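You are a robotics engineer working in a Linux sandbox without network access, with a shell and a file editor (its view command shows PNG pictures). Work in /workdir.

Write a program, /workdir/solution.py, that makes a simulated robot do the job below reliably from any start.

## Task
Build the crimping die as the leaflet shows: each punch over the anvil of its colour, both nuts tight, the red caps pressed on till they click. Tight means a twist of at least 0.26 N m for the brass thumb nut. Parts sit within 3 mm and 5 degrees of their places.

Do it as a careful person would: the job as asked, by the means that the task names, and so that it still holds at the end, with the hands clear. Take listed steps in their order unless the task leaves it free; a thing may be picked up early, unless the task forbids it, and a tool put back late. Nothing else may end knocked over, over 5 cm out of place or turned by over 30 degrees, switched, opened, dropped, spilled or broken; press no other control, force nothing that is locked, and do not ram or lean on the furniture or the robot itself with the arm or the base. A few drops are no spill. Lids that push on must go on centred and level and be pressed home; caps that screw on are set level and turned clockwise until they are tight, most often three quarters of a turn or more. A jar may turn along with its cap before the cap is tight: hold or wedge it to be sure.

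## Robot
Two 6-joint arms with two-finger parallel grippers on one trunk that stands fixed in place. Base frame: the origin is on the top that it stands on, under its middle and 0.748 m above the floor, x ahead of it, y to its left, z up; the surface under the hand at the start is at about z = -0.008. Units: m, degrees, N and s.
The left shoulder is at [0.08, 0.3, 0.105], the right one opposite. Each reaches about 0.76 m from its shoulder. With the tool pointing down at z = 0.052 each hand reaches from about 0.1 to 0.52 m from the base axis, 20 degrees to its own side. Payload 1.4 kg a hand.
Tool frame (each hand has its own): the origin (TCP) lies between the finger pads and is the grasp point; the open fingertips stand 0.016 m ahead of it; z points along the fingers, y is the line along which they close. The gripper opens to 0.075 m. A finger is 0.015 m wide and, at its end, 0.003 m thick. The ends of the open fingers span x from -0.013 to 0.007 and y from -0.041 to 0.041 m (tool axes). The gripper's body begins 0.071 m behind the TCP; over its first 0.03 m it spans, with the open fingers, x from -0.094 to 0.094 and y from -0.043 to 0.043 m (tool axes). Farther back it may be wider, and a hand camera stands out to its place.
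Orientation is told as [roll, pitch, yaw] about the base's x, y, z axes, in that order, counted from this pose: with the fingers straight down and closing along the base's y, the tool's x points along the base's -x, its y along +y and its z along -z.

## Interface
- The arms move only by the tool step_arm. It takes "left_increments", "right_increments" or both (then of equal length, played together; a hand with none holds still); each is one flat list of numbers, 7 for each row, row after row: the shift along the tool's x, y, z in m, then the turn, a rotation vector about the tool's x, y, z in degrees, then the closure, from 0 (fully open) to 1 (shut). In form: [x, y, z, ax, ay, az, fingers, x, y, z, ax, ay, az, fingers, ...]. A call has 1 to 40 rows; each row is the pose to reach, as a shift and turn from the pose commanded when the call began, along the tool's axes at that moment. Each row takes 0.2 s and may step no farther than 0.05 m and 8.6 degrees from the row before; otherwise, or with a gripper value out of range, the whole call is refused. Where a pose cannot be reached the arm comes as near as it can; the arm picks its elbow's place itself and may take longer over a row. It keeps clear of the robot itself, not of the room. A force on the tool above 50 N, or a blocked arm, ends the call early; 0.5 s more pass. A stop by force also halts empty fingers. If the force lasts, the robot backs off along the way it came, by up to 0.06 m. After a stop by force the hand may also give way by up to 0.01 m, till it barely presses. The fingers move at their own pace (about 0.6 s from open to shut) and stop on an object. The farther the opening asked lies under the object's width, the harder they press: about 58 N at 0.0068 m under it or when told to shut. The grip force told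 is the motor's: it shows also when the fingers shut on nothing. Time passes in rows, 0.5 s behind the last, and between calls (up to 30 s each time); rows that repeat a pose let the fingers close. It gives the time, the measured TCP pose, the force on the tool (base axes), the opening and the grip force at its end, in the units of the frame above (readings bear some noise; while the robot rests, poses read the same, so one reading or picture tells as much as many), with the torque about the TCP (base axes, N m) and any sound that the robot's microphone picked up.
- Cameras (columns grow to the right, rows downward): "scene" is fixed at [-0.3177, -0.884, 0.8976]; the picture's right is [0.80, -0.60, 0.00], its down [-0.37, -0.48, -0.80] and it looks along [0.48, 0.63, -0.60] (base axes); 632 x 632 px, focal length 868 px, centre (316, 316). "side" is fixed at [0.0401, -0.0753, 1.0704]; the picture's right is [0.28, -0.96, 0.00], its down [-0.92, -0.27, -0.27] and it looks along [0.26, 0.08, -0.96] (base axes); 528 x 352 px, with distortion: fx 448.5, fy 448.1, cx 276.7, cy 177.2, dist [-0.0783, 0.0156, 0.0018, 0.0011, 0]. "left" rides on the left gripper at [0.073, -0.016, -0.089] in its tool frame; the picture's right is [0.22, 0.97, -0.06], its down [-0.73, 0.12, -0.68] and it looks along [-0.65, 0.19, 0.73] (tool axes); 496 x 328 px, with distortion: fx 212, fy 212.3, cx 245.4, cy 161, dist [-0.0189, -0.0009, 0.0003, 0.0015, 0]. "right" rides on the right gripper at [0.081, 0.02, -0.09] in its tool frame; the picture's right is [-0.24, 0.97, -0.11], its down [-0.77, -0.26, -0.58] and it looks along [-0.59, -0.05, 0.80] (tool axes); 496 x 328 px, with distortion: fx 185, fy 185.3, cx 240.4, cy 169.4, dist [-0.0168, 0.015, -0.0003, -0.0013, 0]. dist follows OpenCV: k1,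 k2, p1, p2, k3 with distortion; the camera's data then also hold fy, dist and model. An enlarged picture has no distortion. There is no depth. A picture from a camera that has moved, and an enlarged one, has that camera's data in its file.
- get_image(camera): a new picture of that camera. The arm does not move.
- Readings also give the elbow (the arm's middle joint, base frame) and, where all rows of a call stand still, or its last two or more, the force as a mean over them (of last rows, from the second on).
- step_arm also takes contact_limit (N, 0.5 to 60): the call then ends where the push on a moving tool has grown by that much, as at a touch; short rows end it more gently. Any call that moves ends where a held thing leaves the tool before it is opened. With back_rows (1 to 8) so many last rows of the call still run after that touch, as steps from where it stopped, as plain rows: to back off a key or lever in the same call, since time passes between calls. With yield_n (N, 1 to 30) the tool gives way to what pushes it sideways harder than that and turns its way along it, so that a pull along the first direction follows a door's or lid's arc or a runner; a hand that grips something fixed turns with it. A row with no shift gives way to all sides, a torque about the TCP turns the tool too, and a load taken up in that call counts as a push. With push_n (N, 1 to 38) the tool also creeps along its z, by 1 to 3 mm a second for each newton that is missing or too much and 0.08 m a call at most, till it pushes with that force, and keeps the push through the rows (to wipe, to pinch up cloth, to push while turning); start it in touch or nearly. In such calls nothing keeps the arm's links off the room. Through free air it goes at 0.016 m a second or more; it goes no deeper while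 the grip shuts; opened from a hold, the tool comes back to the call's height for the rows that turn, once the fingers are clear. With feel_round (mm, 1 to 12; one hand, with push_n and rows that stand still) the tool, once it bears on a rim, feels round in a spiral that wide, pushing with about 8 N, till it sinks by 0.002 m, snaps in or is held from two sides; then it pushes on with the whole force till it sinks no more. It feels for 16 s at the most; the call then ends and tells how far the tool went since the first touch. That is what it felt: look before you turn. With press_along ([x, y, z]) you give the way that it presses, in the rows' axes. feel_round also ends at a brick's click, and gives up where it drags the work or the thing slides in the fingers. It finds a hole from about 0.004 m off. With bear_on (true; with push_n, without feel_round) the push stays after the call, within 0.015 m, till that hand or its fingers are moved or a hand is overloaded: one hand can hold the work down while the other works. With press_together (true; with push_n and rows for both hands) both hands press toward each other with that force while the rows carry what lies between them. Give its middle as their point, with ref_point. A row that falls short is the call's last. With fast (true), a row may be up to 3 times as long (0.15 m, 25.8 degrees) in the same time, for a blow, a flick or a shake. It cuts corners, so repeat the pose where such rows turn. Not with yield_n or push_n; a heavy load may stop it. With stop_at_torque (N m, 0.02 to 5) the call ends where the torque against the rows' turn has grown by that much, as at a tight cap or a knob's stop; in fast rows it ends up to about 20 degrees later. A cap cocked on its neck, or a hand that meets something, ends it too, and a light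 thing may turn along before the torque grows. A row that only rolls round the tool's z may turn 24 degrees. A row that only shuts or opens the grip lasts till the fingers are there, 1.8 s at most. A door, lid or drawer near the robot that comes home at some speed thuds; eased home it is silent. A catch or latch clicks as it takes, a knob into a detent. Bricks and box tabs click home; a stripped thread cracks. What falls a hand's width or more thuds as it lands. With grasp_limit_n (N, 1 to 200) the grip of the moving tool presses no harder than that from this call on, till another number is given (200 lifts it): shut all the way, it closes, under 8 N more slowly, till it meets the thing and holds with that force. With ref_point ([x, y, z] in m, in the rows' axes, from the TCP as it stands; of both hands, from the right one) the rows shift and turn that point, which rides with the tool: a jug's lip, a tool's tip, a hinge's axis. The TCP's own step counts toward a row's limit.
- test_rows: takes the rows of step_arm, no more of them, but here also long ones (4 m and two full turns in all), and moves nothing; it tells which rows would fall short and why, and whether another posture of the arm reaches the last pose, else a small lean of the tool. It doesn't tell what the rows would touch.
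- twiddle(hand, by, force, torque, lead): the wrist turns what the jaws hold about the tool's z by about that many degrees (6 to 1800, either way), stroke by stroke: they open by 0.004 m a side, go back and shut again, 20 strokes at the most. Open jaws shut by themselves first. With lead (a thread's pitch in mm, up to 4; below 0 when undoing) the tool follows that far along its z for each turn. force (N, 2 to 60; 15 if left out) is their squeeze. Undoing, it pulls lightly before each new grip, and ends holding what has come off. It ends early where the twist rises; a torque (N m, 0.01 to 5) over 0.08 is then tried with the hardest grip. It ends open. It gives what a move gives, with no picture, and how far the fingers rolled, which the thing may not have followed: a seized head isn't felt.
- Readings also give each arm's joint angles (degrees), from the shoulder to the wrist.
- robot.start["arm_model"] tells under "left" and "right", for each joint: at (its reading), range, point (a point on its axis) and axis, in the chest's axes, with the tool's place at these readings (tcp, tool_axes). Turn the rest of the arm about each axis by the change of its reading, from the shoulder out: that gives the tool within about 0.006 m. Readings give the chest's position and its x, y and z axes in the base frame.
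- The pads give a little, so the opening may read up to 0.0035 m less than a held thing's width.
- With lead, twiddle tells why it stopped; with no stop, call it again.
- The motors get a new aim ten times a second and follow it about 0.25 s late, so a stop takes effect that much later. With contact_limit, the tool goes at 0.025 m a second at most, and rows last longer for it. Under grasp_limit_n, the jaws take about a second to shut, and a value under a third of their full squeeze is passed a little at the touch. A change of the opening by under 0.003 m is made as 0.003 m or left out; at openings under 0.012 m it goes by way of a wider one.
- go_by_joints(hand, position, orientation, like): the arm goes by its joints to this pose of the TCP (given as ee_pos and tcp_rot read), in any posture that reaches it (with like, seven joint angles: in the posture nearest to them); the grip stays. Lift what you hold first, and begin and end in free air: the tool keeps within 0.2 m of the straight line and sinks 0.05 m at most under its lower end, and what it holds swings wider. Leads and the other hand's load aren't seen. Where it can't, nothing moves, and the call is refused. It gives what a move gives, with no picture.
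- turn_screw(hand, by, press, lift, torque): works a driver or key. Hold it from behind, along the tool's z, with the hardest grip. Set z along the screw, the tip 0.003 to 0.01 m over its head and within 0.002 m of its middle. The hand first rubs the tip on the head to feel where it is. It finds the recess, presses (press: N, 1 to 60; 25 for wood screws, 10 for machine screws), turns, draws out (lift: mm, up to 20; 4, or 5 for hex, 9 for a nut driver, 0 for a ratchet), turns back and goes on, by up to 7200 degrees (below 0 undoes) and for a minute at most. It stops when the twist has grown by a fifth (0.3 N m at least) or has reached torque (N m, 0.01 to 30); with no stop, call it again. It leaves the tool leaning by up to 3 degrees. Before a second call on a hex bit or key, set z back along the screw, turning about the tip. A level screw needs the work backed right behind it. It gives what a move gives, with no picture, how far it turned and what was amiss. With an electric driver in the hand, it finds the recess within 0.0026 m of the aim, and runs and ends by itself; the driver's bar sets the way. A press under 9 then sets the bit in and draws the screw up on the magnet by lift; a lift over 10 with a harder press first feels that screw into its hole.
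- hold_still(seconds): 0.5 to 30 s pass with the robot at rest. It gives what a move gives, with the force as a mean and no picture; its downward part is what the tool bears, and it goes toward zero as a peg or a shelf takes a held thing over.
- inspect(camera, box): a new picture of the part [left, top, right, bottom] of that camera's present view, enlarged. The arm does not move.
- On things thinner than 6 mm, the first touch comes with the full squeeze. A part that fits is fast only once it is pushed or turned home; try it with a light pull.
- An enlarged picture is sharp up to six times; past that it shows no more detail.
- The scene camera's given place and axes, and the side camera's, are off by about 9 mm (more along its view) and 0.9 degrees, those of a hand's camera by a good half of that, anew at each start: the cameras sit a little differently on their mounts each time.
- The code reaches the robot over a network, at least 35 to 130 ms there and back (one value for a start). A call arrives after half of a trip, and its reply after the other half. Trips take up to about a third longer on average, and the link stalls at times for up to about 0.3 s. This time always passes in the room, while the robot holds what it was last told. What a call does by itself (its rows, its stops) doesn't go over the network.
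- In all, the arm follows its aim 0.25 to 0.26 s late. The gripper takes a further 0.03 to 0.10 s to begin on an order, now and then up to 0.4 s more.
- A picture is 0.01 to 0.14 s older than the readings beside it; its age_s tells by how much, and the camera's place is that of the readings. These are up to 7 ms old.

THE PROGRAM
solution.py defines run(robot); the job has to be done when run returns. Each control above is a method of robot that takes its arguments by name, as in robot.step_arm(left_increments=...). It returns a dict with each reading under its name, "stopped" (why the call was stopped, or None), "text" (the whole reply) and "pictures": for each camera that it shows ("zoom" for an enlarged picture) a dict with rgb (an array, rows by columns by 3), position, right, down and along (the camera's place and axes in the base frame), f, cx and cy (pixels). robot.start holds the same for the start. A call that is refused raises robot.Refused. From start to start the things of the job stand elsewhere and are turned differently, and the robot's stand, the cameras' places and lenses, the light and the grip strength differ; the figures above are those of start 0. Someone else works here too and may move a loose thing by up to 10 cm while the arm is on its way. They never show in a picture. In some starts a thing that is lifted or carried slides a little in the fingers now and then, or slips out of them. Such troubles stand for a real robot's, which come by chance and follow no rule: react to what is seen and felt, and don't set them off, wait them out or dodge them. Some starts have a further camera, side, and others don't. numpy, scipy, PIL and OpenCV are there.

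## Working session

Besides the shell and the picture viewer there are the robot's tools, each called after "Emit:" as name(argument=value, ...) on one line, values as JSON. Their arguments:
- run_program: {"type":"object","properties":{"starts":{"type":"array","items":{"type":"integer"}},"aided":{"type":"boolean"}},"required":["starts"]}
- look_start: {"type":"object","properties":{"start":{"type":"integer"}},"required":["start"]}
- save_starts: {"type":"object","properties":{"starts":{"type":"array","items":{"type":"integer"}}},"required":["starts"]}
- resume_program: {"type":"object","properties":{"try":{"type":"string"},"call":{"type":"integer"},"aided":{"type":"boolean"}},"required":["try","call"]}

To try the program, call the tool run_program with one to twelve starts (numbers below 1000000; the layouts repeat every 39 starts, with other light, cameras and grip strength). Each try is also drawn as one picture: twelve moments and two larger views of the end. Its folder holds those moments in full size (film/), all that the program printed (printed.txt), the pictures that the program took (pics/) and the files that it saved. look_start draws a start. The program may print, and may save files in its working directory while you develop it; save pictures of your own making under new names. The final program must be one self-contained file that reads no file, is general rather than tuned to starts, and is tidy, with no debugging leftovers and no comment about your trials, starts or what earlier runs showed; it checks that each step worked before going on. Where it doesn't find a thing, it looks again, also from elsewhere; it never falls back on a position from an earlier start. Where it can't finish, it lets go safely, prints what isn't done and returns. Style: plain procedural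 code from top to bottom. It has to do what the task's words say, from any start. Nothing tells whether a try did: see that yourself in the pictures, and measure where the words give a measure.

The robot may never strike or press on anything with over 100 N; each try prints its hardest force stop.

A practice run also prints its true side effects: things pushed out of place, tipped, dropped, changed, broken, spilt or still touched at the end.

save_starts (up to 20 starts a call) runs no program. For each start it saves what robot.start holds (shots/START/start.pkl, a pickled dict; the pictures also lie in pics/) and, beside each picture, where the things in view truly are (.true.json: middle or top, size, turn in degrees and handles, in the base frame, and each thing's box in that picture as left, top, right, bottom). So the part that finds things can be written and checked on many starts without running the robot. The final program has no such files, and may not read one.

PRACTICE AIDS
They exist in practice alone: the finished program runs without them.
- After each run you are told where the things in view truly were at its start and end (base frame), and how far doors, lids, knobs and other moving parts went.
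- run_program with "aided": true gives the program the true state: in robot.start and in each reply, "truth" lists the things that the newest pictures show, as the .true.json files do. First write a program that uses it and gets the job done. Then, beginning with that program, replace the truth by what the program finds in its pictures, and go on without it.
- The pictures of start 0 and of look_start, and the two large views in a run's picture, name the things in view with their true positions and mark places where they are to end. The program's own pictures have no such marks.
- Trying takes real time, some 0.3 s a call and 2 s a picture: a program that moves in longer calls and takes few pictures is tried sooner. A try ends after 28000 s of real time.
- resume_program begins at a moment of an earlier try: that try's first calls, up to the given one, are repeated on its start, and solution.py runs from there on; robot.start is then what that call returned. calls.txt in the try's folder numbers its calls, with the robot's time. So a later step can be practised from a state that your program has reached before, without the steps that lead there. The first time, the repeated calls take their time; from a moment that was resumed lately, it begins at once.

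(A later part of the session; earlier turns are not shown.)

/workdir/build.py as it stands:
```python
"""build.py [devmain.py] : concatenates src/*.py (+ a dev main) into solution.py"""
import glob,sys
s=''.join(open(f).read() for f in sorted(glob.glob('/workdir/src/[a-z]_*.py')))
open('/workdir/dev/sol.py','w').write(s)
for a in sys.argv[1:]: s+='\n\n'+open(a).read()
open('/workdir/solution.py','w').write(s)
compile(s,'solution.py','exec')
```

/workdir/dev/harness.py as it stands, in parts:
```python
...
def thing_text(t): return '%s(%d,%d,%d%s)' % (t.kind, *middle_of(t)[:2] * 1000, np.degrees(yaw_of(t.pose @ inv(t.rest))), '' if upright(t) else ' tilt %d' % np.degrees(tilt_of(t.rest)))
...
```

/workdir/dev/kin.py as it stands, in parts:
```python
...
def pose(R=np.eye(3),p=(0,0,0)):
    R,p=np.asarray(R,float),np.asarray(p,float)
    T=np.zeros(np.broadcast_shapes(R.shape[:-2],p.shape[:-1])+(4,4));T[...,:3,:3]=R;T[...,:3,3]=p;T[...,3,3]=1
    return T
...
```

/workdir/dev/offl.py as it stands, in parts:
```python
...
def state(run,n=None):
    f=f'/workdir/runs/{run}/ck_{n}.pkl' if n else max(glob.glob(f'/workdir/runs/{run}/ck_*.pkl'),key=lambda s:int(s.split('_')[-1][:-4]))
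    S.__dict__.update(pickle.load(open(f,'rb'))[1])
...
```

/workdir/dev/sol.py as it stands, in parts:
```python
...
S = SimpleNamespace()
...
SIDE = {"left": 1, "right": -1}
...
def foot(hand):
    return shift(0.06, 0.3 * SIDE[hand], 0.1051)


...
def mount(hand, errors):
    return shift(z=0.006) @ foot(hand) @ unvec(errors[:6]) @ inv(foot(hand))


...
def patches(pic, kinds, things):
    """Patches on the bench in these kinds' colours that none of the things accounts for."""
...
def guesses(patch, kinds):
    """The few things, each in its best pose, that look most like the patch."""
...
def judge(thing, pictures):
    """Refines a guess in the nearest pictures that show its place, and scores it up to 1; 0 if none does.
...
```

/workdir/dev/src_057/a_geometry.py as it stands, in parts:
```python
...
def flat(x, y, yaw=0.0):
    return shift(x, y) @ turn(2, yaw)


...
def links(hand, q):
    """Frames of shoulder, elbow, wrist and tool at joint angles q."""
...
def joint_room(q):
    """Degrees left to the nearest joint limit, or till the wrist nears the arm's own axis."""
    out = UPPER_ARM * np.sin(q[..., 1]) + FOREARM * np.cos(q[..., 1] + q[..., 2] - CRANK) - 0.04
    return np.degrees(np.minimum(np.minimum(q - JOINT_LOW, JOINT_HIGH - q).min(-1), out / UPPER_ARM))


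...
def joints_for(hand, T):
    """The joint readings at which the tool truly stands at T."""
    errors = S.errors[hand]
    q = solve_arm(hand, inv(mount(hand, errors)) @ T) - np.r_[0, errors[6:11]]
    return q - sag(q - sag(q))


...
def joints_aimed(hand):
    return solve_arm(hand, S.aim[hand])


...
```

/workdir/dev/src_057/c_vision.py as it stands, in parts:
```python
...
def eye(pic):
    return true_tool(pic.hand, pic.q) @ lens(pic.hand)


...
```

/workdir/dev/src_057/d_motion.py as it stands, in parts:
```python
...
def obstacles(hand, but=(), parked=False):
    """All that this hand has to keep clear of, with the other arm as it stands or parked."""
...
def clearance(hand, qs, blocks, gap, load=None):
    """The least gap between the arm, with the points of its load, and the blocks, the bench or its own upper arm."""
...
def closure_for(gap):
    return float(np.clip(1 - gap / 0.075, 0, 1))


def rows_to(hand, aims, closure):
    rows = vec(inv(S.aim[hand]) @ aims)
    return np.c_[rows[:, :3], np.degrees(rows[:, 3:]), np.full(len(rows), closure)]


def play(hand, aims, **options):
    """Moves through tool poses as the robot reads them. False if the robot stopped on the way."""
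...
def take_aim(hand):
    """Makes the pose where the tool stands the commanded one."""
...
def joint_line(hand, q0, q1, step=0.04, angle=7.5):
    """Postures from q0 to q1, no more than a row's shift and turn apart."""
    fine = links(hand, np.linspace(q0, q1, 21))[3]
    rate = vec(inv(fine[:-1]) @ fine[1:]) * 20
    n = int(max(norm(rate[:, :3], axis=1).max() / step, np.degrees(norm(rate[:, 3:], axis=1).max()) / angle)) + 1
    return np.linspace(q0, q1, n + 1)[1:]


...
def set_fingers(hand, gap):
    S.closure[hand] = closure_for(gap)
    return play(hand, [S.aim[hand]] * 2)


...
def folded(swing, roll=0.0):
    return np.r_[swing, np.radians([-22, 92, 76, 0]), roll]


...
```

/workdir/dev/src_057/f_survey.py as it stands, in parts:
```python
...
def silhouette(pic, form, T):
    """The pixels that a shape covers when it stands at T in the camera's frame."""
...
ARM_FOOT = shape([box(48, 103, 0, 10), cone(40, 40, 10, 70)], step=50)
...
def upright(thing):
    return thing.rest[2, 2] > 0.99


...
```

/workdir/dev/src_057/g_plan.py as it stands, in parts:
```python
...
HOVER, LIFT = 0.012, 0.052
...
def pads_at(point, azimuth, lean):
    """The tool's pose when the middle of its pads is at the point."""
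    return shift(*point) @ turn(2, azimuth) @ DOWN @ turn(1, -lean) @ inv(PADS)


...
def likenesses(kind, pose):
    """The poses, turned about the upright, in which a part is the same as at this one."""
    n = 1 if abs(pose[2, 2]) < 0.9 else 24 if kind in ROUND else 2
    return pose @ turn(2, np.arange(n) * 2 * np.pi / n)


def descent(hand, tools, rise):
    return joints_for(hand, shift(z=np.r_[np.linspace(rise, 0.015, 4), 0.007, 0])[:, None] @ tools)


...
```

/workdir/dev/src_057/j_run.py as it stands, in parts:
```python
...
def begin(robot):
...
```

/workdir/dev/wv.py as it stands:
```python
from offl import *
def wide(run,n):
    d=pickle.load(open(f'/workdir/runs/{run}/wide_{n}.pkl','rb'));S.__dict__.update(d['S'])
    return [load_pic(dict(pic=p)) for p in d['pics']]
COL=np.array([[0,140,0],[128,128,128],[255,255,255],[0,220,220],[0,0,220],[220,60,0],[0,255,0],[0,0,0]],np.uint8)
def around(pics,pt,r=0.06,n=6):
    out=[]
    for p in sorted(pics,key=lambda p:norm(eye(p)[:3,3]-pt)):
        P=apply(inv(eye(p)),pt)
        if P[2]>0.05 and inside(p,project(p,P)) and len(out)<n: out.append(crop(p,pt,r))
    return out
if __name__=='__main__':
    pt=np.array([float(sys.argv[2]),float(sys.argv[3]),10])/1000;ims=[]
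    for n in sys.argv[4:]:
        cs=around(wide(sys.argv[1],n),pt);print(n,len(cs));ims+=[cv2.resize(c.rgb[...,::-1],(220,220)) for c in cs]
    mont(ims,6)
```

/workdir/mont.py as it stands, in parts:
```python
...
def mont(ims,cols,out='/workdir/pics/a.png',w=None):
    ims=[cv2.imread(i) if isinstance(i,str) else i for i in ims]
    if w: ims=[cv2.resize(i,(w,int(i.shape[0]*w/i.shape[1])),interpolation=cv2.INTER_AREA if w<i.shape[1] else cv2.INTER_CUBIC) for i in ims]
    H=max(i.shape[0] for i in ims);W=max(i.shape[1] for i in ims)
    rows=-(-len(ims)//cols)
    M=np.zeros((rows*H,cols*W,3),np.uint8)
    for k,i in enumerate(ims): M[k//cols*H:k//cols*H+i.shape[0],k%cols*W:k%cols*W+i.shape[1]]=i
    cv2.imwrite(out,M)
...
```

View /workdir/pics/a.png

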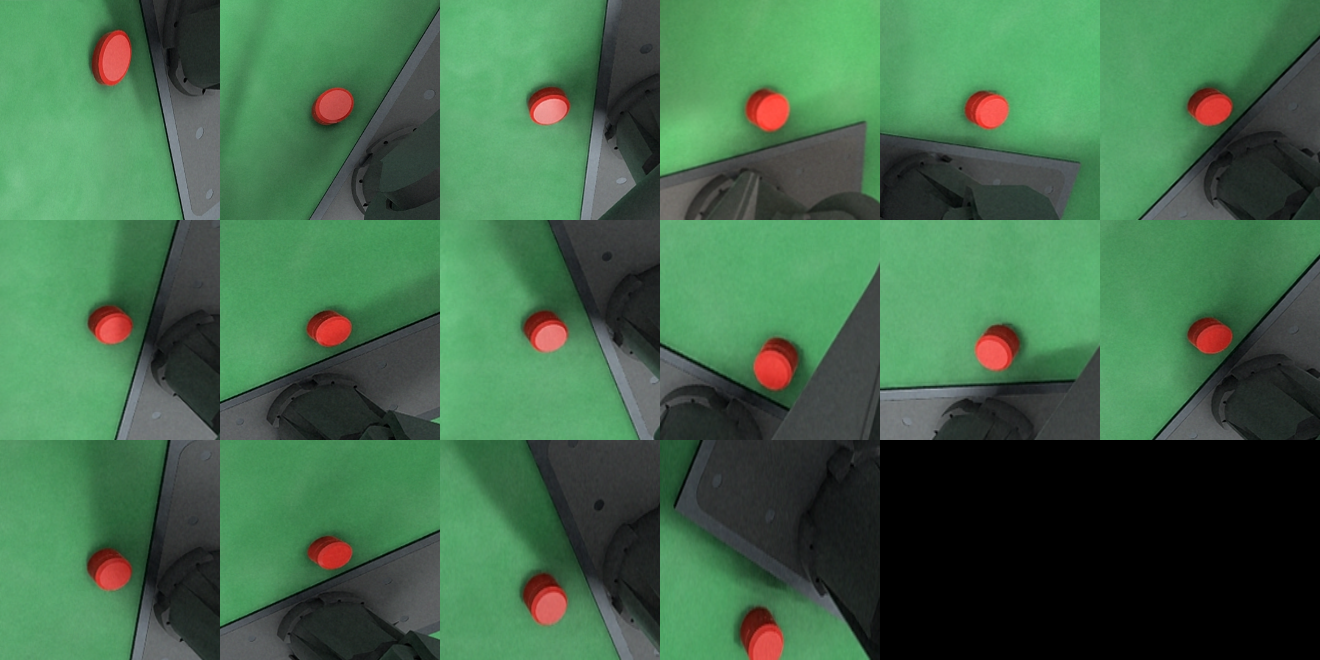

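```bash
cd /workdir/dev && cat > t1.py <<'E'
from wv import *
import sol
sol.log=lambda *a:None
pics=wide('057_start81',972)
for p in pics:
    for pa in patches(p,['cap'],S.things):
        print(p.hand,pa.at*1000,pa.sides*1000,round(pa.slant,2))
        for t in guesses(pa,['cap']):
            s=judge(t,pics);print('   ',thing_text(t),round(s,2),round(t.evidence,4))
print([(mount(h,S.errors[h])@foot(h))[:3,3]*1000 for h in SIDE],S.scale)
E
python3 t1.py; grep "CAL\|views" ../runs/057_start81/log.txt | cut -c1-250; sed -n '/"cap"/p' ../src/b_shapes.py; cat ../src/e_calibrate.py
```

```text
right [ 124.33 -323.3 ] [10.14 22.42] 0.28
202   views right [0.89, 0.91, 0.88, 0.86, 0.87]
223   views left [0.87, 0.86, 0.87, 0.92, 0.92, 0.84, 0.91, 0.83, 0.89]
232   views right [0.91, 0.9, 0.89, 0.83]
232 CAL shoe 18 [213.45 -74.52   0.     0.     0.    31.35] 0.931 [2 2 2 2 2 2 2 2 2 2 2 1 2 1 1 2 2 2 2 2 4 2]
    "cap": shape(post(12, 0.35, 14, 2), [ring(8.3, 0.35)]),
ROUND = ("collar", "spring", "nut", "cap")


# ---------------------------------------------------------------- calibration

def note_sighting(pic, fit, mark):
    """Keeps a fitted pose for the calibration; mark numbers what was seen, -1 is the fingers."""
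    T = scaled(1 / norm(fit.T[:3, 0])) @ fit.T
    arm = lever(inv(fit.T) @ inv(lens(pic.hand)))
    play_in_joints = np.diag(np.square([0.0004] * 3 + [0.0018] * 3)) * (1 if mark >= 0 else 0.3)
    spread = 0.5 * inv(fit.info) + arm @ play_in_joints @ arm.T
    S.sightings.append((pic.hand, pic.q, T, mark, inv(np.linalg.cholesky(spread))))


def adjust():
    """Fits the arms' errors, the parts' scale and the marks' places to all sightings. Gives how far each is off."""
    hands, qs, seen, mark, whiten = (np.array(column) for column in zip(*S.sightings))
    n, unseen = len(ERROR_SPREAD), inv(seen)

    def misses(x):
        expected = np.empty_like(seen)
        for k, hand in enumerate(SIDE):
            mine, errors = hands == hand, x[k * n:k * n + n]
            T = inv(true_tool(hand, qs[mine], errors)) @ flat(*x[2 * n + 1:].reshape(-1, 3)[mark[mine]].T)
            T[mark[mine] < 0] = np.eye(4)
            expected[mine] = inv(lens(hand, errors)) @ T
        expected[mark >= 0, :3, 3] /= 1 + x[2 * n]
        return (whiten @ vec(unseen @ expected)[..., None])[..., 0]

    places = np.ravel([np.r_[thing.pose[:2, 3], yaw_of(thing.pose)] for thing in S.marks])
    x = np.r_[S.errors["left"], S.errors["right"], S.scale - 1, places]
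    stiffness = np.r_[1 / np.r_[ERROR_SPREAD, ERROR_SPREAD, 0.05] ** 2, 0 * places]
    for tolerance in (300, 60, 20, 8, 4, 4):
        r = misses(x)
        J = np.array([(misses(x + nudge) - r).ravel() for nudge in 1e-6 * np.eye(len(x))]).T / 1e-6
        w = np.repeat(1 / (1 + (r ** 2).sum(1) / tolerance ** 2), 6)
        x = x - np.linalg.solve((J.T * w) @ J + np.diag(stiffness + 1), (J.T * w) @ r.ravel() + stiffness * x)
    S.errors, S.scale = {"left": x[:n], "right": x[n:2 * n]}, 1 + x[2 * n]
    for thing, place in zip(S.marks, x[2 * n + 1:].reshape(-1, 3)):
        thing.pose = flat(*place)
    return norm(misses(x), axis=1)


def postures_seeing(hand, point, near, far, count=6000):
    """Random postures whose camera has the point well in view, clear of the fingers."""
    qs = S.random.uniform(JOINT_LOW + 0.05, JOINT_HIGH - 0.05, (count, 6))
    toward = point[:2] - foot(hand)[:2, 3]
    qs[:, 0] = np.arctan2(toward[1], toward[0]) + S.random.uniform(-1.2, 1.2, count)
    qs[:, 1], qs[:, 4] = S.random.uniform(-0.6, 1.2, count), qs[:, 4] * 0.55
    qs[:, 3] = S.random.uniform(0.2, 1.5, count)
    qs[:, 2] = np.pi - qs[:, 1] - qs[:, 3] - S.random.uniform(-0.2, 1.0, count)
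    C = true_tool(hand, qs) @ lens(hand)
    x, y, z = (inv(C) @ np.r_[point, 1]).T[:3]
    good = (z > near) & (z < far) & (abs(x) < 0.6 * z) & (y < -0.05 * z) & (y > -0.5 * z)
    return qs[good & (joint_room(qs) > 3) & (C[:, 2, 3] - point[2] > 0.4 * z)]


def go_to_see(hand, point, qs):
    """Takes the first of these postures that is free and has the point in plain view."""
    if not (len(qs) and park(OTHER[hand])):
        return False
    sight_lines = np.linspace((true_tool(hand, qs) @ lens(hand))[:, :3, 3], point, 20, axis=1)[:, :-4]
    qs = qs[np.argsort(distance_to(obstacles(hand, S.things), sight_lines, np.zeros(16)) < 0.01, kind="stable")][:150]
    blocks = obstacles(hand) + [upright_block(0, 0, 2, 2, OVER_ALL - 0.025)]
    return any(travel(hand, q) for q in qs[clearance(hand, qs, blocks, opening(hand), load_of(hand)) > 0.015][:10])


def fit_mark(pic, kind, pose, doubt):
    """Fits a large part in one picture from a rough pose, whatever the arm's errors."""
    form, screens, pic = SHAPES[kind], [finger_screen(pic, 0.003)], SimpleNamespace(**{**vars(pic), "maps": {}})
    starts = inv(eye(pic)) @ pose @ turn(2, np.radians([-8, -4, 0, 4, 8])) @ scaled(S.scale)
    T = max((slide_search(pic, form, T, doubt * pic.f / max(T[2, 3], 0.1), 2, screens) for T in starts), key=lambda r: r[0])[1]
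    fit = fit_edges(pic, form, fit_edges(pic, form, T, 14, screens, within(10, 0.6)).T, 6, screens)
    fit.pose, fit.pic, pic.maps = eye(pic) @ fit.T @ scaled(1 / S.scale), pic, {}
    fit.good = fit.quality > 0.6 and fit.shown > 0.5
    return fit


def sight_mark(hand, rolls):
    """Looks at the newest mark from another side with each of these rolls of the wrist. Gives the fits."""
    mark, fits, missed = S.marks[-1], [], 0
    far = np.clip(norm(mark.pose[:2, 3] - foot(hand)[:2, 3]) - 0.22, 0.36, 0.45)
    for roll in list(rolls) * 3:
        qs = postures_seeing(hand, middle_of(mark), 0.15, far)
        if go_to_see(hand, middle_of(mark), qs[np.argsort(abs(qs[:, 5] - roll) + S.random.uniform(0, 0.5, len(qs)))]):
            doubt = 0.04 if len(fits) < 4 else 0.015
            pic = picture_of(hand, corners_of(mark), doubt / 2)
            fit = pic and fit_mark(pic, mark.kind, mark.pose, doubt)
            missed = 0 if fit and fit.good else missed + 1
            if not missed:
                fits.append(fit)
                note_sighting(pic, fit, len(S.marks) - 1)
                adjust()
        if len(fits) == len(rolls) or missed == 3:
            break
    return fits


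def sight_fingers(hand):
    """Adds where the camera sees its own fingertips to the calibration."""
    for gap in (0.04, 0.075):
        set_fingers(hand, gap)
        tips = np.array([[0, g * gap / 2, z] for g in (-1, 1) for z in (0.016, -0.025)])
        pic = picture_of(hand, apply(tool_now(hand), tips), 0.012)
        form, T, _ = finger_screen(pic)
        fit = fit_edges(pic, form, slide_search(pic, form, T, 16, 1)[1], 6, (), within(5, 1.2))
        if fit.quality > 0.6:
            note_sighting(pic, fit, -1)


def same_way(pose, other):
    """The half turn, if any, that makes a pose face about as the other does."""
    return turn(2, np.pi * (pose[:3, 0] @ other[:3, 0] < 0))


def face_pins(fits):
    """Turns the shoe round if its pins show better on its other side."""
    poses = [S.shoe.pose, S.shoe.pose @ turn(2, np.pi)]
    scores = np.zeros(2)
    for fit in fits:
        screens = [finger_screen(fit.pic)]
        scores += [slide_search(fit.pic, shape(PINS), fit.T @ same_way(fit.pose, pose), 1, 0, screens)[0] for pose in poses]
        fit.pic.maps = {}
    S.shoe.pose = poses[scores.argmax()]


def calibrate_on(mark, first_fits, near):
    """Adds many views of a mark by both hands, the near one first and last, to the calibration.
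    Gives their fits, or None if they disagree, as when the mark is moved meanwhile."""
    if not first_fits:
        return None
    mark.pose = on_bench(first_fits[0].pose)
    S.marks.append(mark)
    for fit in first_fits:
        flip = same_way(fit.pose, mark.pose)
        note_sighting(fit.pic, SimpleNamespace(T=fit.T @ flip, info=lever(flip).T @ fit.info @ lever(flip)), len(S.marks) - 1)
    adjust()
    rolls = np.linspace(-1.9, 1.9, 9)
    first = sight_mark(near, rolls[::2])
    if len(first) < 4:
        return None
    between, last = sight_mark(OTHER[near], rolls), sight_mark(near, rolls[1::2])
    fits = first + between + last
    return fits if len(last) >= 3 and (adjust()[-len(fits):] > 8).sum() < 3 else None


def calibrate(pictures):
    """Finds both arms' errors on the shoe; a hand that can't see it well takes the plate or the bridge."""
    S.marks, S.sightings = [], []
    fits = rough_fits(pictures, "shoe")
    near = fits and nearer_hand(fits[0].pose[:3, 3])
    fits = calibrate_on(S.shoe, fits, near)
    if not fits:
        return False
    if sum(fit.pic.hand != near for fit in fits) < 6:
        seen = {kind: rough_fits(pictures, kind) for kind in ("plate", "bridge")}
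        kind = min(seen, key=lambda kind: norm((seen[kind][0].pose - foot(OTHER[near]))[:2, 3]) if seen[kind] else 9)
        if not calibrate_on(SimpleNamespace(kind=kind), seen[kind], OTHER[near]):
            return False
    for hand in SIDE:
        park(hand)
        sight_fingers(hand)
    adjust()
    face_pins(fits)
    return TrueTraceback (most recent call last):
  File "/workdir/dev/t1.py", line 9, in <module>
    s=judge(t,pics);print('   ',thing_text(t),round(s,2),round(t.evidence,4))
                                ^^^^^^^^^^
NameError: name 'thing_text' is not defined
```

```bash
cd /workdir/dev && cat > t1.py <<'E'
from wv import *
pics=wide('057_start81',1159)
feet=[(mount(h,S.errors[h])@foot(h))[:3,3] for h in SIDE];print(np.array(feet)*1000,S.scale)
ims=[]
for c in around(pics,np.array([.1,-.31,.01]),0.12,8):
    im=c.rgb[...,::-1].copy()
    m=silhouette(c,ARM_FOOT,inv(eye(c))@flat(*feet[1][:2]))
    cv2.drawContours(im,cv2.findContours(m,cv2.RETR_LIST,cv2.CHAIN_APPROX_NONE)[0],-1,(0,255,255),2)
    ims.append(cv2.resize(im,(300,300)))
mont(ims,4)
for p in pics:
    for pa in patches(p,['cap'],S.things):
        print(p.hand,pa.at*1000,pa.sides*1000,round(pa.slant,2))
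        for t in guesses(pa,['cap']):
            s=judge(t,pics);print('   ',t.pose[:3,3]*1000,upright(t),round(s,2),round(t.evidence,4))
E
python3 t1.py; sed -n '/^def foot/,/^def links/p' ../src/a_geometry.py
```

```text
[[  53.75  302.03  108.51]
 [  66.25 -302.03  105.82]] 0.9305067761003893
left [-57.   144.77] [  5.02 168.3 ] 1.07
left [-32.97 -81.22] [ 5.11 27.88] 0.97
left [713.74 332.56] [ 4.75 62.23] 1.06
left [455.1 668.5] [  7.18 280.04] 0.9
left [ 63.03 633.21] [ 5.19 22.23] 0.81
left [ 11.28 612.9 ] [174.33 401.98] 0.17
left [386.51 672.18] [ 13.33 570.19] 0.66
left [699.47 443.7 ] [  4.6  412.86] 1.15
left [725.98 219.07] [  4.75 163.14] 1.06
right [ -14.26 -187.61] [  4.54 140.74] 1.24
right [ 783.56 -344.7 ] [  4.98 105.71] 1.24
right [ 137.61 -327.21] [ 6.21 16.62] 0.85
right [ 458.02 -607.43] [  5.58 366.6 ] 0.72
right [ 133.35 -335.  ] [ 8.09 21.78] 0.86
right [ 124.98 -339.8 ] [11.09 27.8 ] 0.95
    [ 117.64 -325.57   11.15] False 0.5 0.0019
right [   5.95 -522.57] [  5.48 127.59] 0.63
right [ 118.13 -340.84] [11.08 26.99] 1.06
    [ 121.79 -325.4    11.15] False 0.42 0.0004
right [ 113.52 -334.91] [ 9.38 20.14] 1.09
right [ 101.53 -655.47] [ 5.72 41.85] 0.89
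right [ 118.54 -337.54] [10.78 24.69] 0.97
    [ 121.77 -325.32   11.15] False 0.43 0.0006
right [ 124.57 -337.73] [ 9.01 26.35] 0.86
right [ 131.91 -333.66] [ 6.65 19.53] 0.78
right [ 632.24 -597.6 ] [  6.49 111.45] 0.98
right [ 136.41 -326.17] [ 7.48 17.78] 0.77
right [   7.71 -410.38] [  5.11 139.15] 1.16
right [ 134.92 -316.75] [ 7.34 18.67] 0.82
def foot(hand):
    return shift(0.06, 0.3 * SIDE[hand], 0.1051)


def nearer_hand(point):
    return "left" if point[1] > 0 else "right"


def links(hand, q):
```

View /workdir/pics/a.png

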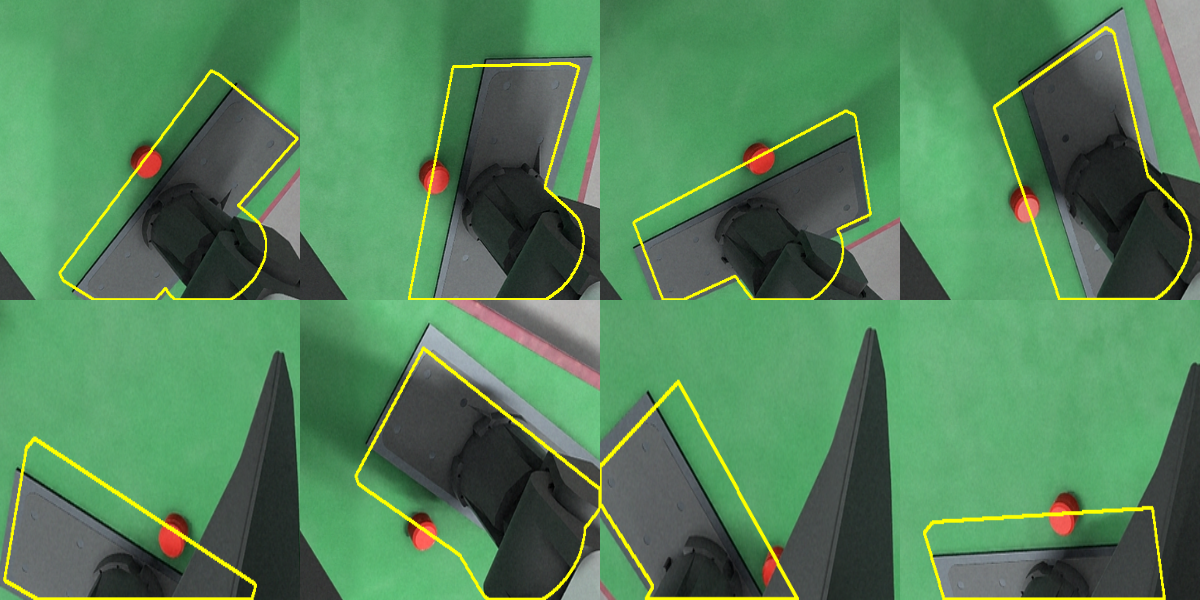

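```bash
cd /workdir/dev && sed -n '/^JOINT_LOW/,/^def foot/p' ../src/a_geometry.py; sed -n '/^def mount/,/^def tool_now/p' ../src/a_geometry.py; cat > t2.py <<'E'
from offl import *
state('057_start81')
S.errors={h:0*S.errors[h] for h in SIDE};S.things=[]
for hand in ('right','left'):
  blocks=obstacles(hand,parked=True)
  for r in (60,68,76,84,92):
    out=[]
    for lean in ([-20,-28,-36,-44,-52,-60] if hand=='right' else [43,50,58]):
        height=3.5+7*np.cos(np.radians(lean))+7*abs(np.sin(np.radians(lean)))
        tool=pads_at([0,0,height/1000],np.pi/2,np.radians(lean))
        qs=descent(hand,likenesses('cap',flat(0.06+r/1000,-0.32,0))@tool,LIFT)
        room=joint_room(qs).min(0);ok=room>0
        if ok.any():
            g=clearance(hand,qs[:,ok].reshape(-1,6),blocks,0.036).reshape(len(qs),-1).min(0);out.append('%d: n%d gap %.0f'%(lean,ok.sum(),g.max()*1000))
        else: out.append('%d: room %.0f'%(lean,room.max()))
    print(hand,r,out)
E
python3 t2.py; grep -h "would mee" ../runs/0[45]*/log.txt | cut -c1-260 | head -5
```

```text
JOINT_LOW = np.radians([-148, -88, 34, -88, -88, -118])
JOINT_HIGH = np.radians([148, 118, 175, 88, 88, 118])
STIFFNESS = np.array([80, 80, 80, 10, 10, 10.0])
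SAG = np.radians([0, 1.15, 1.25, 5.0, 6.7, 0])
# How far an arm's foot (6), its joint zeros (5) and its camera (6) may be off.
ERROR_SPREAD = np.r_[0.012, 0.006, 0.006, np.radians([0.5, 0.7, 0.7, 0.7, 0.7, 4, 3, 3]),
                     0.004, 0.004, 0.006, np.radians([0.5, 0.5, 0.5])]


def foot(hand):
def mount(hand, errors):
    return shift(z=0.006) @ foot(hand) @ unvec(errors[:6]) @ inv(foot(hand))


def true_links(hand, q, errors=None):
    errors = S.errors[hand] if errors is None else errors
    return mount(hand, errors) @ np.array(links(hand, q + np.r_[0, errors[6:11]] + sag(q)))


def true_tool(hand, q, errors=None):
    return true_links(hand, q, errors)[3]


def joints_for(hand, T):
    """The joint readings at which the tool truly stands at T."""
    errors = S.errors[hand]
    q = solve_arm(hand, inv(mount(hand, errors)) @ T) - np.r_[0, errors[6:11]]
    return q - sag(q - sag(q))


def lens(hand, errors=None):
    """The hand camera's pose in its tool's frame."""
    return S.bracket[hand] @ unvec((S.errors[hand] if errors is None else errors)[11:])


def read_tool(hand):
    T = shift(*S.reading[hand + "_ee_pos"])
    T[:3, :3] = Rotation.from_euler("xyz", S.reading[hand + "_tcp_rot"], degrees=True).as_matrix()
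    return T @ DOWN


def joints_now(hand):
    return solve_arm(hand, read_tool(hand))


def tool_now(hand):
right 60 ['-20: n18 gap -16', '-28: n19 gap -12', '-36: n21 gap -7', '-44: n22 gap -4', '-52: n22 gap -19', '-60: n21 gap -35']
right 68 ['-20: n19 gap -9', '-28: n19 gap -5', '-36: n21 gap 0', '-44: n22 gap -4', '-52: n22 gap -19', '-60: n22 gap -35']
right 76 ['-20: n19 gap -2', '-28: n19 gap -0', '-36: n21 gap 4', '-44: n22 gap -4', '-52: n22 gap -19', '-60: n21 gap -35']
right 84 ['-20: n19 gap 4', '-28: n19 gap 5', '-36: n21 gap 5', '-44: n22 gap -4', '-52: n22 gap -19', '-60: n19 gap -35']
right 92 ['-20: n20 gap 4', '-28: n20 gap 5', '-36: n21 gap 5', '-44: n22 gap -4', '-52: n22 gap -19', '-60: n17 gap -35']
left 60 ['43: n4 gap -45', '50: n6 gap -38', '58: n7 gap -24']
left 68 ['43: n4 gap -38', '50: n6 gap -32', '58: n6 gap -24']
left 76 ['43: n4 gap -31', '50: n6 gap -25', '58: n6 gap -24']
left 84 ['43: n4 gap -24', '50: n6 gap -20', '58: n6 gap -24']
left 92 ['43: n3 gap -18', '50: n6 gap -12', '58: n6 gap -24']
671   TEXT test_rows right hand would fall short: row 20, 21, 22, 23, 24, 25, 26 (row 20: the arm would meet the robot's body; short by 0.013 m and 3.0 degrees; no clear posture reaches the last pose from here; it does with the tool turned by [-4.0, -14.0, -4.
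672   TEXT test_rows right hand would fall short: row 22, 23, 24, 25 (row 22: the arm would meet the robot's body; short by 0.003 m and 0.0 degrees; no clear posture reaches the last pose from here; it does with the tool turned by [-4.0, -14.0, 0.0] degrees ab
673   TEXT test_rows right hand would fall short: row 21, 22, 23, 24, 25 (row 21: the arm would meet the robot's body; short by 0.013 m and 0.0 degrees; no clear posture reaches the last pose from here; it does with the tool turned by [-4.0, -14.0, -2.0] degre
674   TEXT test_rows right hand would fall short: row 25, 26, 27 (row 25: the arm would meet the robot's body; short by 0.008 m and 0.0 degrees; no clear posture reaches the last pose from here; it does with the tool turned by [-4.0, -14.0, 2.0] degrees about 
284   TEXT test_rows left hand would fall short: row 22, 23, 24, 25 (row 22: the arm would meet the robot's body; short by 0.013 m and 0.0 degrees; another posture of the arm reaches the last pose)
```

```bash
cd /workdir && cat dev/dry.py; for f in runs/0[345]*/log.txt; do awk -v f=$f '/FAILED take/{t=$1} /SEARCH [^d]/{ if ($1-t<4) {s=$0; on=1}} /FOUND \[.[a-z]/{ if(on){print f, s, "->", $0; on=0}}' $f; done | sed -E 's#runs/##; s#/log.txt##; s/[0-9]+ (SEARCH|FOUND)//g; s/missing.*//' | cut -c1-120
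```

```text
import sys,time,json;sys.path[:0]=['/workdir/dev']
from offl import *
import sol
sol.admitted=lambda *a:True
NAMES={'die shoe':'shoe','white terminal guide':'guide','stop collar':'collar','green die spring':'spring','blue punch plate':'plate','clamp bridge':'bridge','brass thumb nut':'nut','red pillar cap':'cap','wooden punch block':'block'}
def layout(n):
    st=pickle.load(open(f'/workdir/shots/{n}/start.pkl','rb'));begin(SimpleNamespace(start=st));T={}
    for f in glob.glob(f'/workdir/shots/{n}/pics/*.true.json'):
        for t in json.load(open(f))['things']: T[t['name'],tuple(t.get('centre',()))]=t
    S.things=[S.shoe];S.room=[]
    for (name,c),t in T.items():
        k=NAMES.get(name,name)
        if k=='leaflet':
            half=max(t['size'][:2])/2;yaw=np.radians((t['yaw']+180)%180-90);pose=flat(*c[:2],yaw)@shift(-.8*half*.588)
            S.room=[(pose @ turn(1, np.radians(-54)) @ shift(0.8 * half, 0, -0.1), np.array([.8*half,half+.008,.1]), 0.0),(pose @ shift(0.66), np.array([0.5, 2, 2]), 0.0)];LP=pose
        if k not in SHAPES: continue
        pose=flat(*c[:2],np.radians(t['yaw']))
        if t['tilt']>5 and k!='block': print('TILT',n,k,t['tilt'])
        if k=='shoe': S.shoe.pose=pose;S.scale=t['size'][2]/.1
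        else:
            rest=rests_of('block')[2] if k=='block' and c[2]>.025 else np.eye(4)
            S.things.append(SimpleNamespace(kind=k,rest=rest,pose=pose@rest))
    sp=np.mgrid[0.1:0.55:0.02, -0.55:0.56:0.02, 0:1].reshape(3, -1).T
    S.spots=sp[distance_to(S.room+robot_blocks(),sp[:,None],np.zeros(1),.06)>.04];S.steps=leaflet_steps()
    for h in SIDE: S.aim[h]=links(h,folded(SIDE[h]*PARKED))[3]
def go(hand,q,out,what):
    S.aim[OTHER[hand]]=links(OTHER[hand],folded(-SIDE[hand]*PARKED))[3]
    w=find_way(hand,joints_aimed(hand),q,.04,OVER_ALL)
    if w is None: out.append(what+(' LOW' if find_way(hand,joints_aimed(hand),q,.04,OVER_PARTS) is not None else ' NOWAY'))
    else: rows.append(len(w))
    S.aim[hand]=links(hand,q)[3]
if __name__=='__main__':
  for n in sys.argv[1:]:
    layout(n);out=[];t0=time.time();rows=[]
    for job in S.steps:
        for _ in range(2):
            loose=[t for t in loose_things() if t.kind==job.kind]
            if not loose:
                out.append('('+job.kind+' unseen)');t=SimpleNamespace(kind=job.kind,rest=np.eye(4));S.things.append(t);break
            direct=min(filter(None,[plan_seating(t,t.pose,job) for t in loose]),key=lambda p:p.cost,default=None)
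            p=direct or plan_stopover(loose[0],job);t=p.thing if p else loose[0]
            if not p: out.append('NONE %s(%d,%d)'%(job.kind,*t.pose[:2,3]*1000));break
            if p.cost>7 or not direct: out.append('%s%s c%.0f'%('' if direct else 'via ',job.kind,p.cost))
            S.closure[p.hand]=1-(p.grip.width+.013)/.075;S.reading[p.hand+'_width']=p.grip.width+.007
            go(p.hand,joints_for(p.hand,up(p.start@p.grip.reach,LIFT)),out,'to '+job.kind)
            S.held[p.hand],S.in_hand[p.hand]=t,inv(p.grip.tool)
            go(p.hand,joints_for(p.hand,up(p.goal@p.grip.tool,job.rise if direct else LIFT)),out,'with '+job.kind)
            S.held[p.hand]=None;t.pose=p.goal
            if direct: break
        job.thing=t;t.pose=seat_of(job)
    print(n,'%.0fs rows %d'%(time.time()-t0,np.mean(rows)),', '.join(out),flush=True)
031_start7  black anvil(107,67,-18) ->  ['black anvil(104,40,-9 tilt 89) 0.81'] 
033_start0  collar(138,146,-149) ->  ['collar(146,216,163) 0.63'] 
033_start0  nut(195,70,-102 tilt 179) ->  ['nut(194,69,129 tilt 179) 0.84'] 
033_start10  nut(265,-212,-73) ->  ['nut(236,-154,99) 0.78'] 
033_start7  bridge(115,-167,-5) ->  ['bridge(116,-165,174) 0.76'] 
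039_start0  spring(236,175,-126) ->  ['spring(179,128,57) 0.67'] 
039_start15  cap(230,-91,-158) ->  ['cap(230,-91,52) 0.85'] 
039_start18  guide(301,-203,3) ->  ['guide(228,-184,-175) 0.85'] 
039_start6  nut(161,127,-152) ->  ['nut(110,134,86) 0.90'] 
041_start16  guide(-38,-220,76) ->  ['guide(-15,-303,-99) 0.85'] 
041_start17  spring(365,-81,-45) ->  ['spring(376,-7,18) 0.71'] 
041_start20  collar(155,-15,-165) ->  ['collar(97,4,95) 0.85'] 
041_start20  bridge(299,-258,-51) ->  ['bridge(298,-259,-51) 0.83'] 
041_start20  bridge(298,-259,-51) ->  ['bridge(299,-258,128) 0.74'] 
041_start20  bridge(299,-258,-51) ->  ['bridge(300,-259,-51) 0.82'] 
041_start21  collar(209,-102,-11) ->  ['collar(219,-50,34) 0.94'] 
041_start22  plate(319,-88,76) ->  ['plate(319,-90,76) 0.95'] 
041_start23  collar(390,-566,-140) ->  ['collar(344,-604,115) 0.96'] 
053_start24  cap(284,-251,-83) ->  ['cap(297,-336,31) 0.81'] 
053_start3  nut(157,111,-15) ->  ['nut(162,171,36) 0.90'] 
053_start4  guide(51,-151,175) ->  ['guide(52,-151,175) 0.91'] 
054_start40  collar(340,95,-121) ->  ['collar(328,45,43) 0.92'] 
054_start42  black anvil(305,290,-123) ->  ['black anvil(329,306,-160 tilt 89) 0.84'] 
054_start42  black anvil(329,306,-159 tilt 89) ->  ['black anvil(339,367,-164 tilt 89) 0.87'] 
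054_start43  guide(51,-151,175) ->  ['guide(51,-151,175) 0.88'] 
054_start43  nut(366,-289,-87) ->  ['nut(339,-208,83) 0.93'] 
054_start46  bridge(115,-167,-5) ->  ['bridge(115,-166,-5) 0.76'] 
055_start39  nut(320,107,-42) ->  ['nut(320,109,32) 0.89'] 
055_start44  guide(120,426,7) ->  ['guide(50,482,-174) 0.77'] 
055_start45  guide(172,581,143) ->  ['guide(252,604,-39) 0.87'] 
055_start51  guide(201,332,-139) ->  ['guide(185,254,46) 0.87'] 
055_start53  gold punch(297,-190,-88 tilt 82) ->  ['gold punch(235,-263,-76 tilt 82) 0.90'] 
055_start56  guide(505,-447,-22) ->  ['guide(567,-448,154) 0.90'] 
056_start54  nut(300,-307,-98) ->  ['nut(242,-293,109) 0.90'] 
057_start78  nut(317,109,-37) ->  ['nut(318,107,18) 0.93'] 
057_start82  guide(52,-151,175) ->  ['guide(53,-150,175) 0.93'] 
```

```bash
cd /workdir && cat > dev/m_t.py <<'E'
def run(robot):
    begin(robot)
    for hand in SIDE:
        take_aim(hand)
        play(hand, links(hand, joint_line(hand, joints_aimed(hand), folded(0)))[3])
    hand = "right"; set_fingers(hand, 0.036)
    with open('probe.txt', 'w') as f:
      for gap in (0.036, 0.0):
       for y in (-0.32, -0.38):
        for x in (0.12, 0.128, 0.136, 0.144):
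            for lean in (-10, -20, -28, -36, -44, -55):
                height = 3.5 + 7 * np.cos(np.radians(lean)) + 7 * abs(np.sin(np.radians(lean)))
                tool = pads_at([0, 0, height / 1000], np.pi / 2, np.radians(lean)); out = ''
                for pose in likenesses('cap', flat(x, y, 0)):
                    q = joints_for(hand, pose @ tool)
                    if joint_room(q) < 0 or (pose @ tool)[0, 2] > 0.01: out += ' '; continue
                    rows = rows_to(hand, links(hand, np.linspace(joints_aimed(hand), q, 4)[1:])[3], closure_for(gap))
                    text = robot.test_rows(right_increments=rows.ravel().tolist())["text"]
                    out += '.' if 'short' in text else 'O'
                print(gap, y, x, lean, out, file=f, flush=True)
E
python3 build.py dev/m_t.py
```

```text
(no output)
```

Emit:
run_program(starts=[81], aided=true)

```text
start 81: the program ran to its end; ended at 63 s after 1251 calls; force stops 0; side effects: none; picture: runs/058_start81/film.png
truly, at the start (base frame, m): die shoe middle [0.224, -0.073, 0.045], turned -148.0 degrees; black anvil middle [0.317, 0.291, 0.013], turned 56.0 degrees; black punch middle [0.405, 0.014, 0.017], turned -73.0 degrees; gold anvil middle [0.353, 0.074, 0.013], turned 50.0 degrees; gold punch middle [0.273, -0.271, 0.017], turned -174.0 degrees; white terminal guide middle [0.258, 0.423, 0.006], turned -139.0 degrees; stop collar middle [0.302, 0.192, 0.006], turned 169.0 degrees; green die spring middle [0.308, 0.062, 0.014], turned -85.0 degrees; stop collar middle [0.371, 0.297, 0.006], turned 172.0 degrees; green die spring middle [0.475, 0.408, 0.014], turned -33.0 degrees; blue punch plate middle [0.463, 0.09, 0.018], turned 89.0 degrees; clamp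 bridge middle [0.432, -0.396, 0.011], turned 119.0 degrees; brass thumb nut middle [0.24, 0.076, 0.006], turned -109.0 degrees; red pillar cap middle [0.524, -0.288, 0.005], turned -72.0 degrees; brass thumb nut middle [0.168, 0.113, 0.006], turned -14.0 degrees; red pillar cap middle [0.151, -0.248, 0.005], turned 141.0 degrees
truly, at the end (base frame, m): die shoe middle [0.224, -0.073, 0.045], turned -148.0 degrees; black anvil middle [0.317, 0.291, 0.013], turned 56.0 degrees; black punch middle [0.405, 0.014, 0.017], turned -73.0 degrees; gold anvil middle [0.353, 0.074, 0.013], turned 50.0 degrees; gold punch middle [0.273, -0.271, 0.017], turned -174.0 degrees; white terminal guide middle [0.258, 0.423, 0.006], turned -139.0 degrees; stop collar middle [0.302, 0.192, 0.006], turned 169.0 degrees; green die spring middle [0.308, 0.062, 0.014], turned -85.0 degrees; stop collar middle [0.371, 0.297, 0.006], turned 172.0 degrees; green die spring middle [0.475, 0.408, 0.014], turned -33.0 degrees; blue punch plate middle [0.463, 0.09, 0.018], turned 89.0 degrees; clamp bridge middle [0.432, -0.396, 0.011], turned 119.0 degrees; brass thumb nut middle [0.24, 0.076, 0.006], turned -109.0 degrees; red pillar cap middle [0.524, -0.288, 0.005], turned -72.0 degrees; brass thumb nut middle [0.168, 0.113, 0.006], turned -14.0 degrees; red pillar cap middle [0.151, -0.248, 0.005], turned 141.0 degrees
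```

```bash
cd /workdir && python3 build.py dev/harness.py; grep O runs/058_start81/probe.txt; wc -l runs/058_start81/probe.txt; head -3 runs/058_start81/probe.txt; ls -la runs/058_start81; df -h /workdir | tail -1
```

```text
0.036 -0.32 0.12 -44 .           ..OO........
0.036 -0.32 0.12 -55 .           ..OOOOOO....
0.036 -0.32 0.128 -20 .           ..O.........
0.036 -0.32 0.128 -28 .           ..O.........
0.036 -0.32 0.128 -36 .           ..OO........
0.036 -0.32 0.128 -44 .           ..OOO.......
0.036 -0.32 0.128 -55 .           ..OOOOOOO...
0.036 -0.32 0.136 -10 .           ..O.........
0.036 -0.32 0.136 -20 .           .OOO........
0.036 -0.32 0.136 -28 .           .OOO........
0.036 -0.32 0.136 -36 .           .OOOO.......
0.036 -0.32 0.136 -44 .           .OOOOOO.....
0.036 -0.32 0.136 -55 .           .OOOOOOOOO..
0.036 -0.32 0.144 -10 .           ..OO........
0.036 -0.32 0.144 -20 .           .OOO........
0.036 -0.32 0.144 -28 .           OOOOO.......
0.036 -0.32 0.144 -36 .           .OOOOO......
0.036 -0.32 0.144 -44 .           .OOOOOOOO...
0.036 -0.32 0.144 -55 .           OOOOOOOOOO..
0.036 -0.38 0.12 -10             .......OO...
0.036 -0.38 0.12 -20 .           .O.....OOO..
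0.036 -0.38 0.12 -28 .           .OO....OOO..
0.036 -0.38 0.12 -36 .           .OOOOO..OOO.
0.036 -0.38 0.12 -44 .           .OOOOOOOOOO.
0.036 -0.38 0.12 -55 .           OOOOOOOOO...
0.036 -0.38 0.128 -10 .           .O.....OOO..
0.036 -0.38 0.128 -20 .           .O.....OOOO.
0.036 -0.38 0.128 -28 .           OOOO...OOOO.
0.036 -0.38 0.128 -36 .           OOOOOOOOOOO.
0.036 -0.38 0.128 -44 .           OOOOOOOOOOO.
0.036 -0.38 0.128 -55 .           OOOOOOOOOO..
0.036 -0.38 0.136 -10 .           OO.....OOOO.
0.036 -0.38 0.136 -20 .           OOO....OOOO.
0.036 -0.38 0.136 -28 .           OOOOOO.OOOO.
0.036 -0.38 0.136 -36 .           OOOOOOOOOOOO
0.036 -0.38 0.136 -44 .           OOOOOOOOOOOO
0.036 -0.38 0.136 -55 .           OOOOOOOOOOOO
0.036 -0.38 0.144 -10 .           OOO....OOOO.
0.036 -0.38 0.144 -20 .           OOO....OOOOO
0.036 -0.38 0.144 -28 .           OOOOOOOOOOOO
0.036 -0.38 0.144 -36 .           OOOOOOOOOOOO
0.036 -0.38 0.144 -44 .           OOOOOOOOOOOO
0.036 -0.38 0.144 -55 .           OOOOOOOOOOOO
0.0 -0.32 0.12 -44 .           ..OO........
0.0 -0.32 0.12 -55 .           ..OOOOOO....
0.0 -0.32 0.128 -20 .           ..O.........
0.0 -0.32 0.128 -28 .           ..O.........
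0.0 -0.32 0.128 -36 .           ..OO........
0.0 -0.32 0.128 -44 .           ..OOO.......
0.0 -0.32 0.128 -55 .           ..OOOOOOO...
0.0 -0.32 0.136 -10 .           ..O.........
0.0 -0.32 0.136 -20 .           .OOO........
0.0 -0.32 0.136 -28 .           .OOO........
0.0 -0.32 0.136 -36 .           .OOOO.......
0.0 -0.32 0.136 -44 .           .OOOOOO.....
0.0 -0.32 0.136 -55 .           .OOOOOOOOO..
0.0 -0.32 0.144 -10 .           ..OO........
0.0 -0.32 0.144 -20 .           .OOO........
0.0 -0.32 0.144 -28 .           OOOOO.......
0.0 -0.32 0.144 -36 .           .OOOOO......
0.0 -0.32 0.144 -44 .           .OOOOOOOO...
0.0 -0.32 0.144 -55 .           OOOOOOOOOO..
0.0 -0.38 0.12 -10             .......OO...
0.0 -0.38 0.12 -20 .           .O.....OOO..
0.0 -0.38 0.12 -28 .           .OO....OOO..
0.0 -0.38 0.12 -36 .           .OOOOO..OOO.
0.0 -0.38 0.12 -44 .           .OOOOOOOOOO.
0.0 -0.38 0.12 -55 .           OOOOOOOOO...
0.0 -0.38 0.128 -10 .           .O.....OOO..
0.0 -0.38 0.128 -20 .           .O.....OOOO.
0.0 -0.38 0.128 -28 .           OOOO...OOOO.
0.0 -0.38 0.128 -36 .           OOOOOOOOOOO.
0.0 -0.38 0.128 -44 .           OOOOOOOOOOO.
0.0 -0.38 0.128 -55 .           OOOOOOOOOO..
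0.0 -0.38 0.136 -10 .           OO.....OOOO.
0.0 -0.38 0.136 -20 .           OOO....OOOO.
0.0 -0.38 0.136 -28 .           OOOOOO.OOOO.
0.0 -0.38 0.136 -36 .           OOOOOOOOOOOO
0.0 -0.38 0.136 -44 .           OOOOOOOOOOOO
0.0 -0.38 0.136 -55 .           OOOOOOOOOOOO
0.0 -0.38 0.144 -10 .           OOO....OOOO.
0.0 -0.38 0.144 -20 .           OOO....OOOOO
0.0 -0.38 0.144 -28 .           OOOOOOOOOOOO
0.0 -0.38 0.144 -36 .           OOOOOOOOOOOO
0.0 -0.38 0.144 -44 .           OOOOOOOOOOOO
0.0 -0.38 0.144 -55 .           OOOOOOOOOOOO
96 runs/058_start81/probe.txt
0.036 -0.32 0.12 -10 .           ............
0.036 -0.32 0.12 -20 .           ............
0.036 -0.32 0.12 -28 .           ............
total 996
drwxr-xr-x   4 agent agent   4096 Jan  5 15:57 .
drwxr-xr-x 140 agent agent   4096 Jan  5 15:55 ..
-rw-r--r--   1 agent agent  26331 Jan  1  1970 calls.txt
drwxr-xr-x   2 agent agent   4096 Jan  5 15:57 film
-rw-r--r--   1 agent agent 870004 Jan  1  1970 film.png
drwxr-xr-x   2 agent agent   4096 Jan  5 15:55 pics
-rw-r--r--   1 agent agent      0 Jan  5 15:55 printed.txt
-rw-r--r--   1 agent agent   4392 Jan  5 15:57 probe.txt
-rw-r--r--   1 agent agent  92417 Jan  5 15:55 solution.py
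/dev/vda        252G   18G   64G  22% /
```

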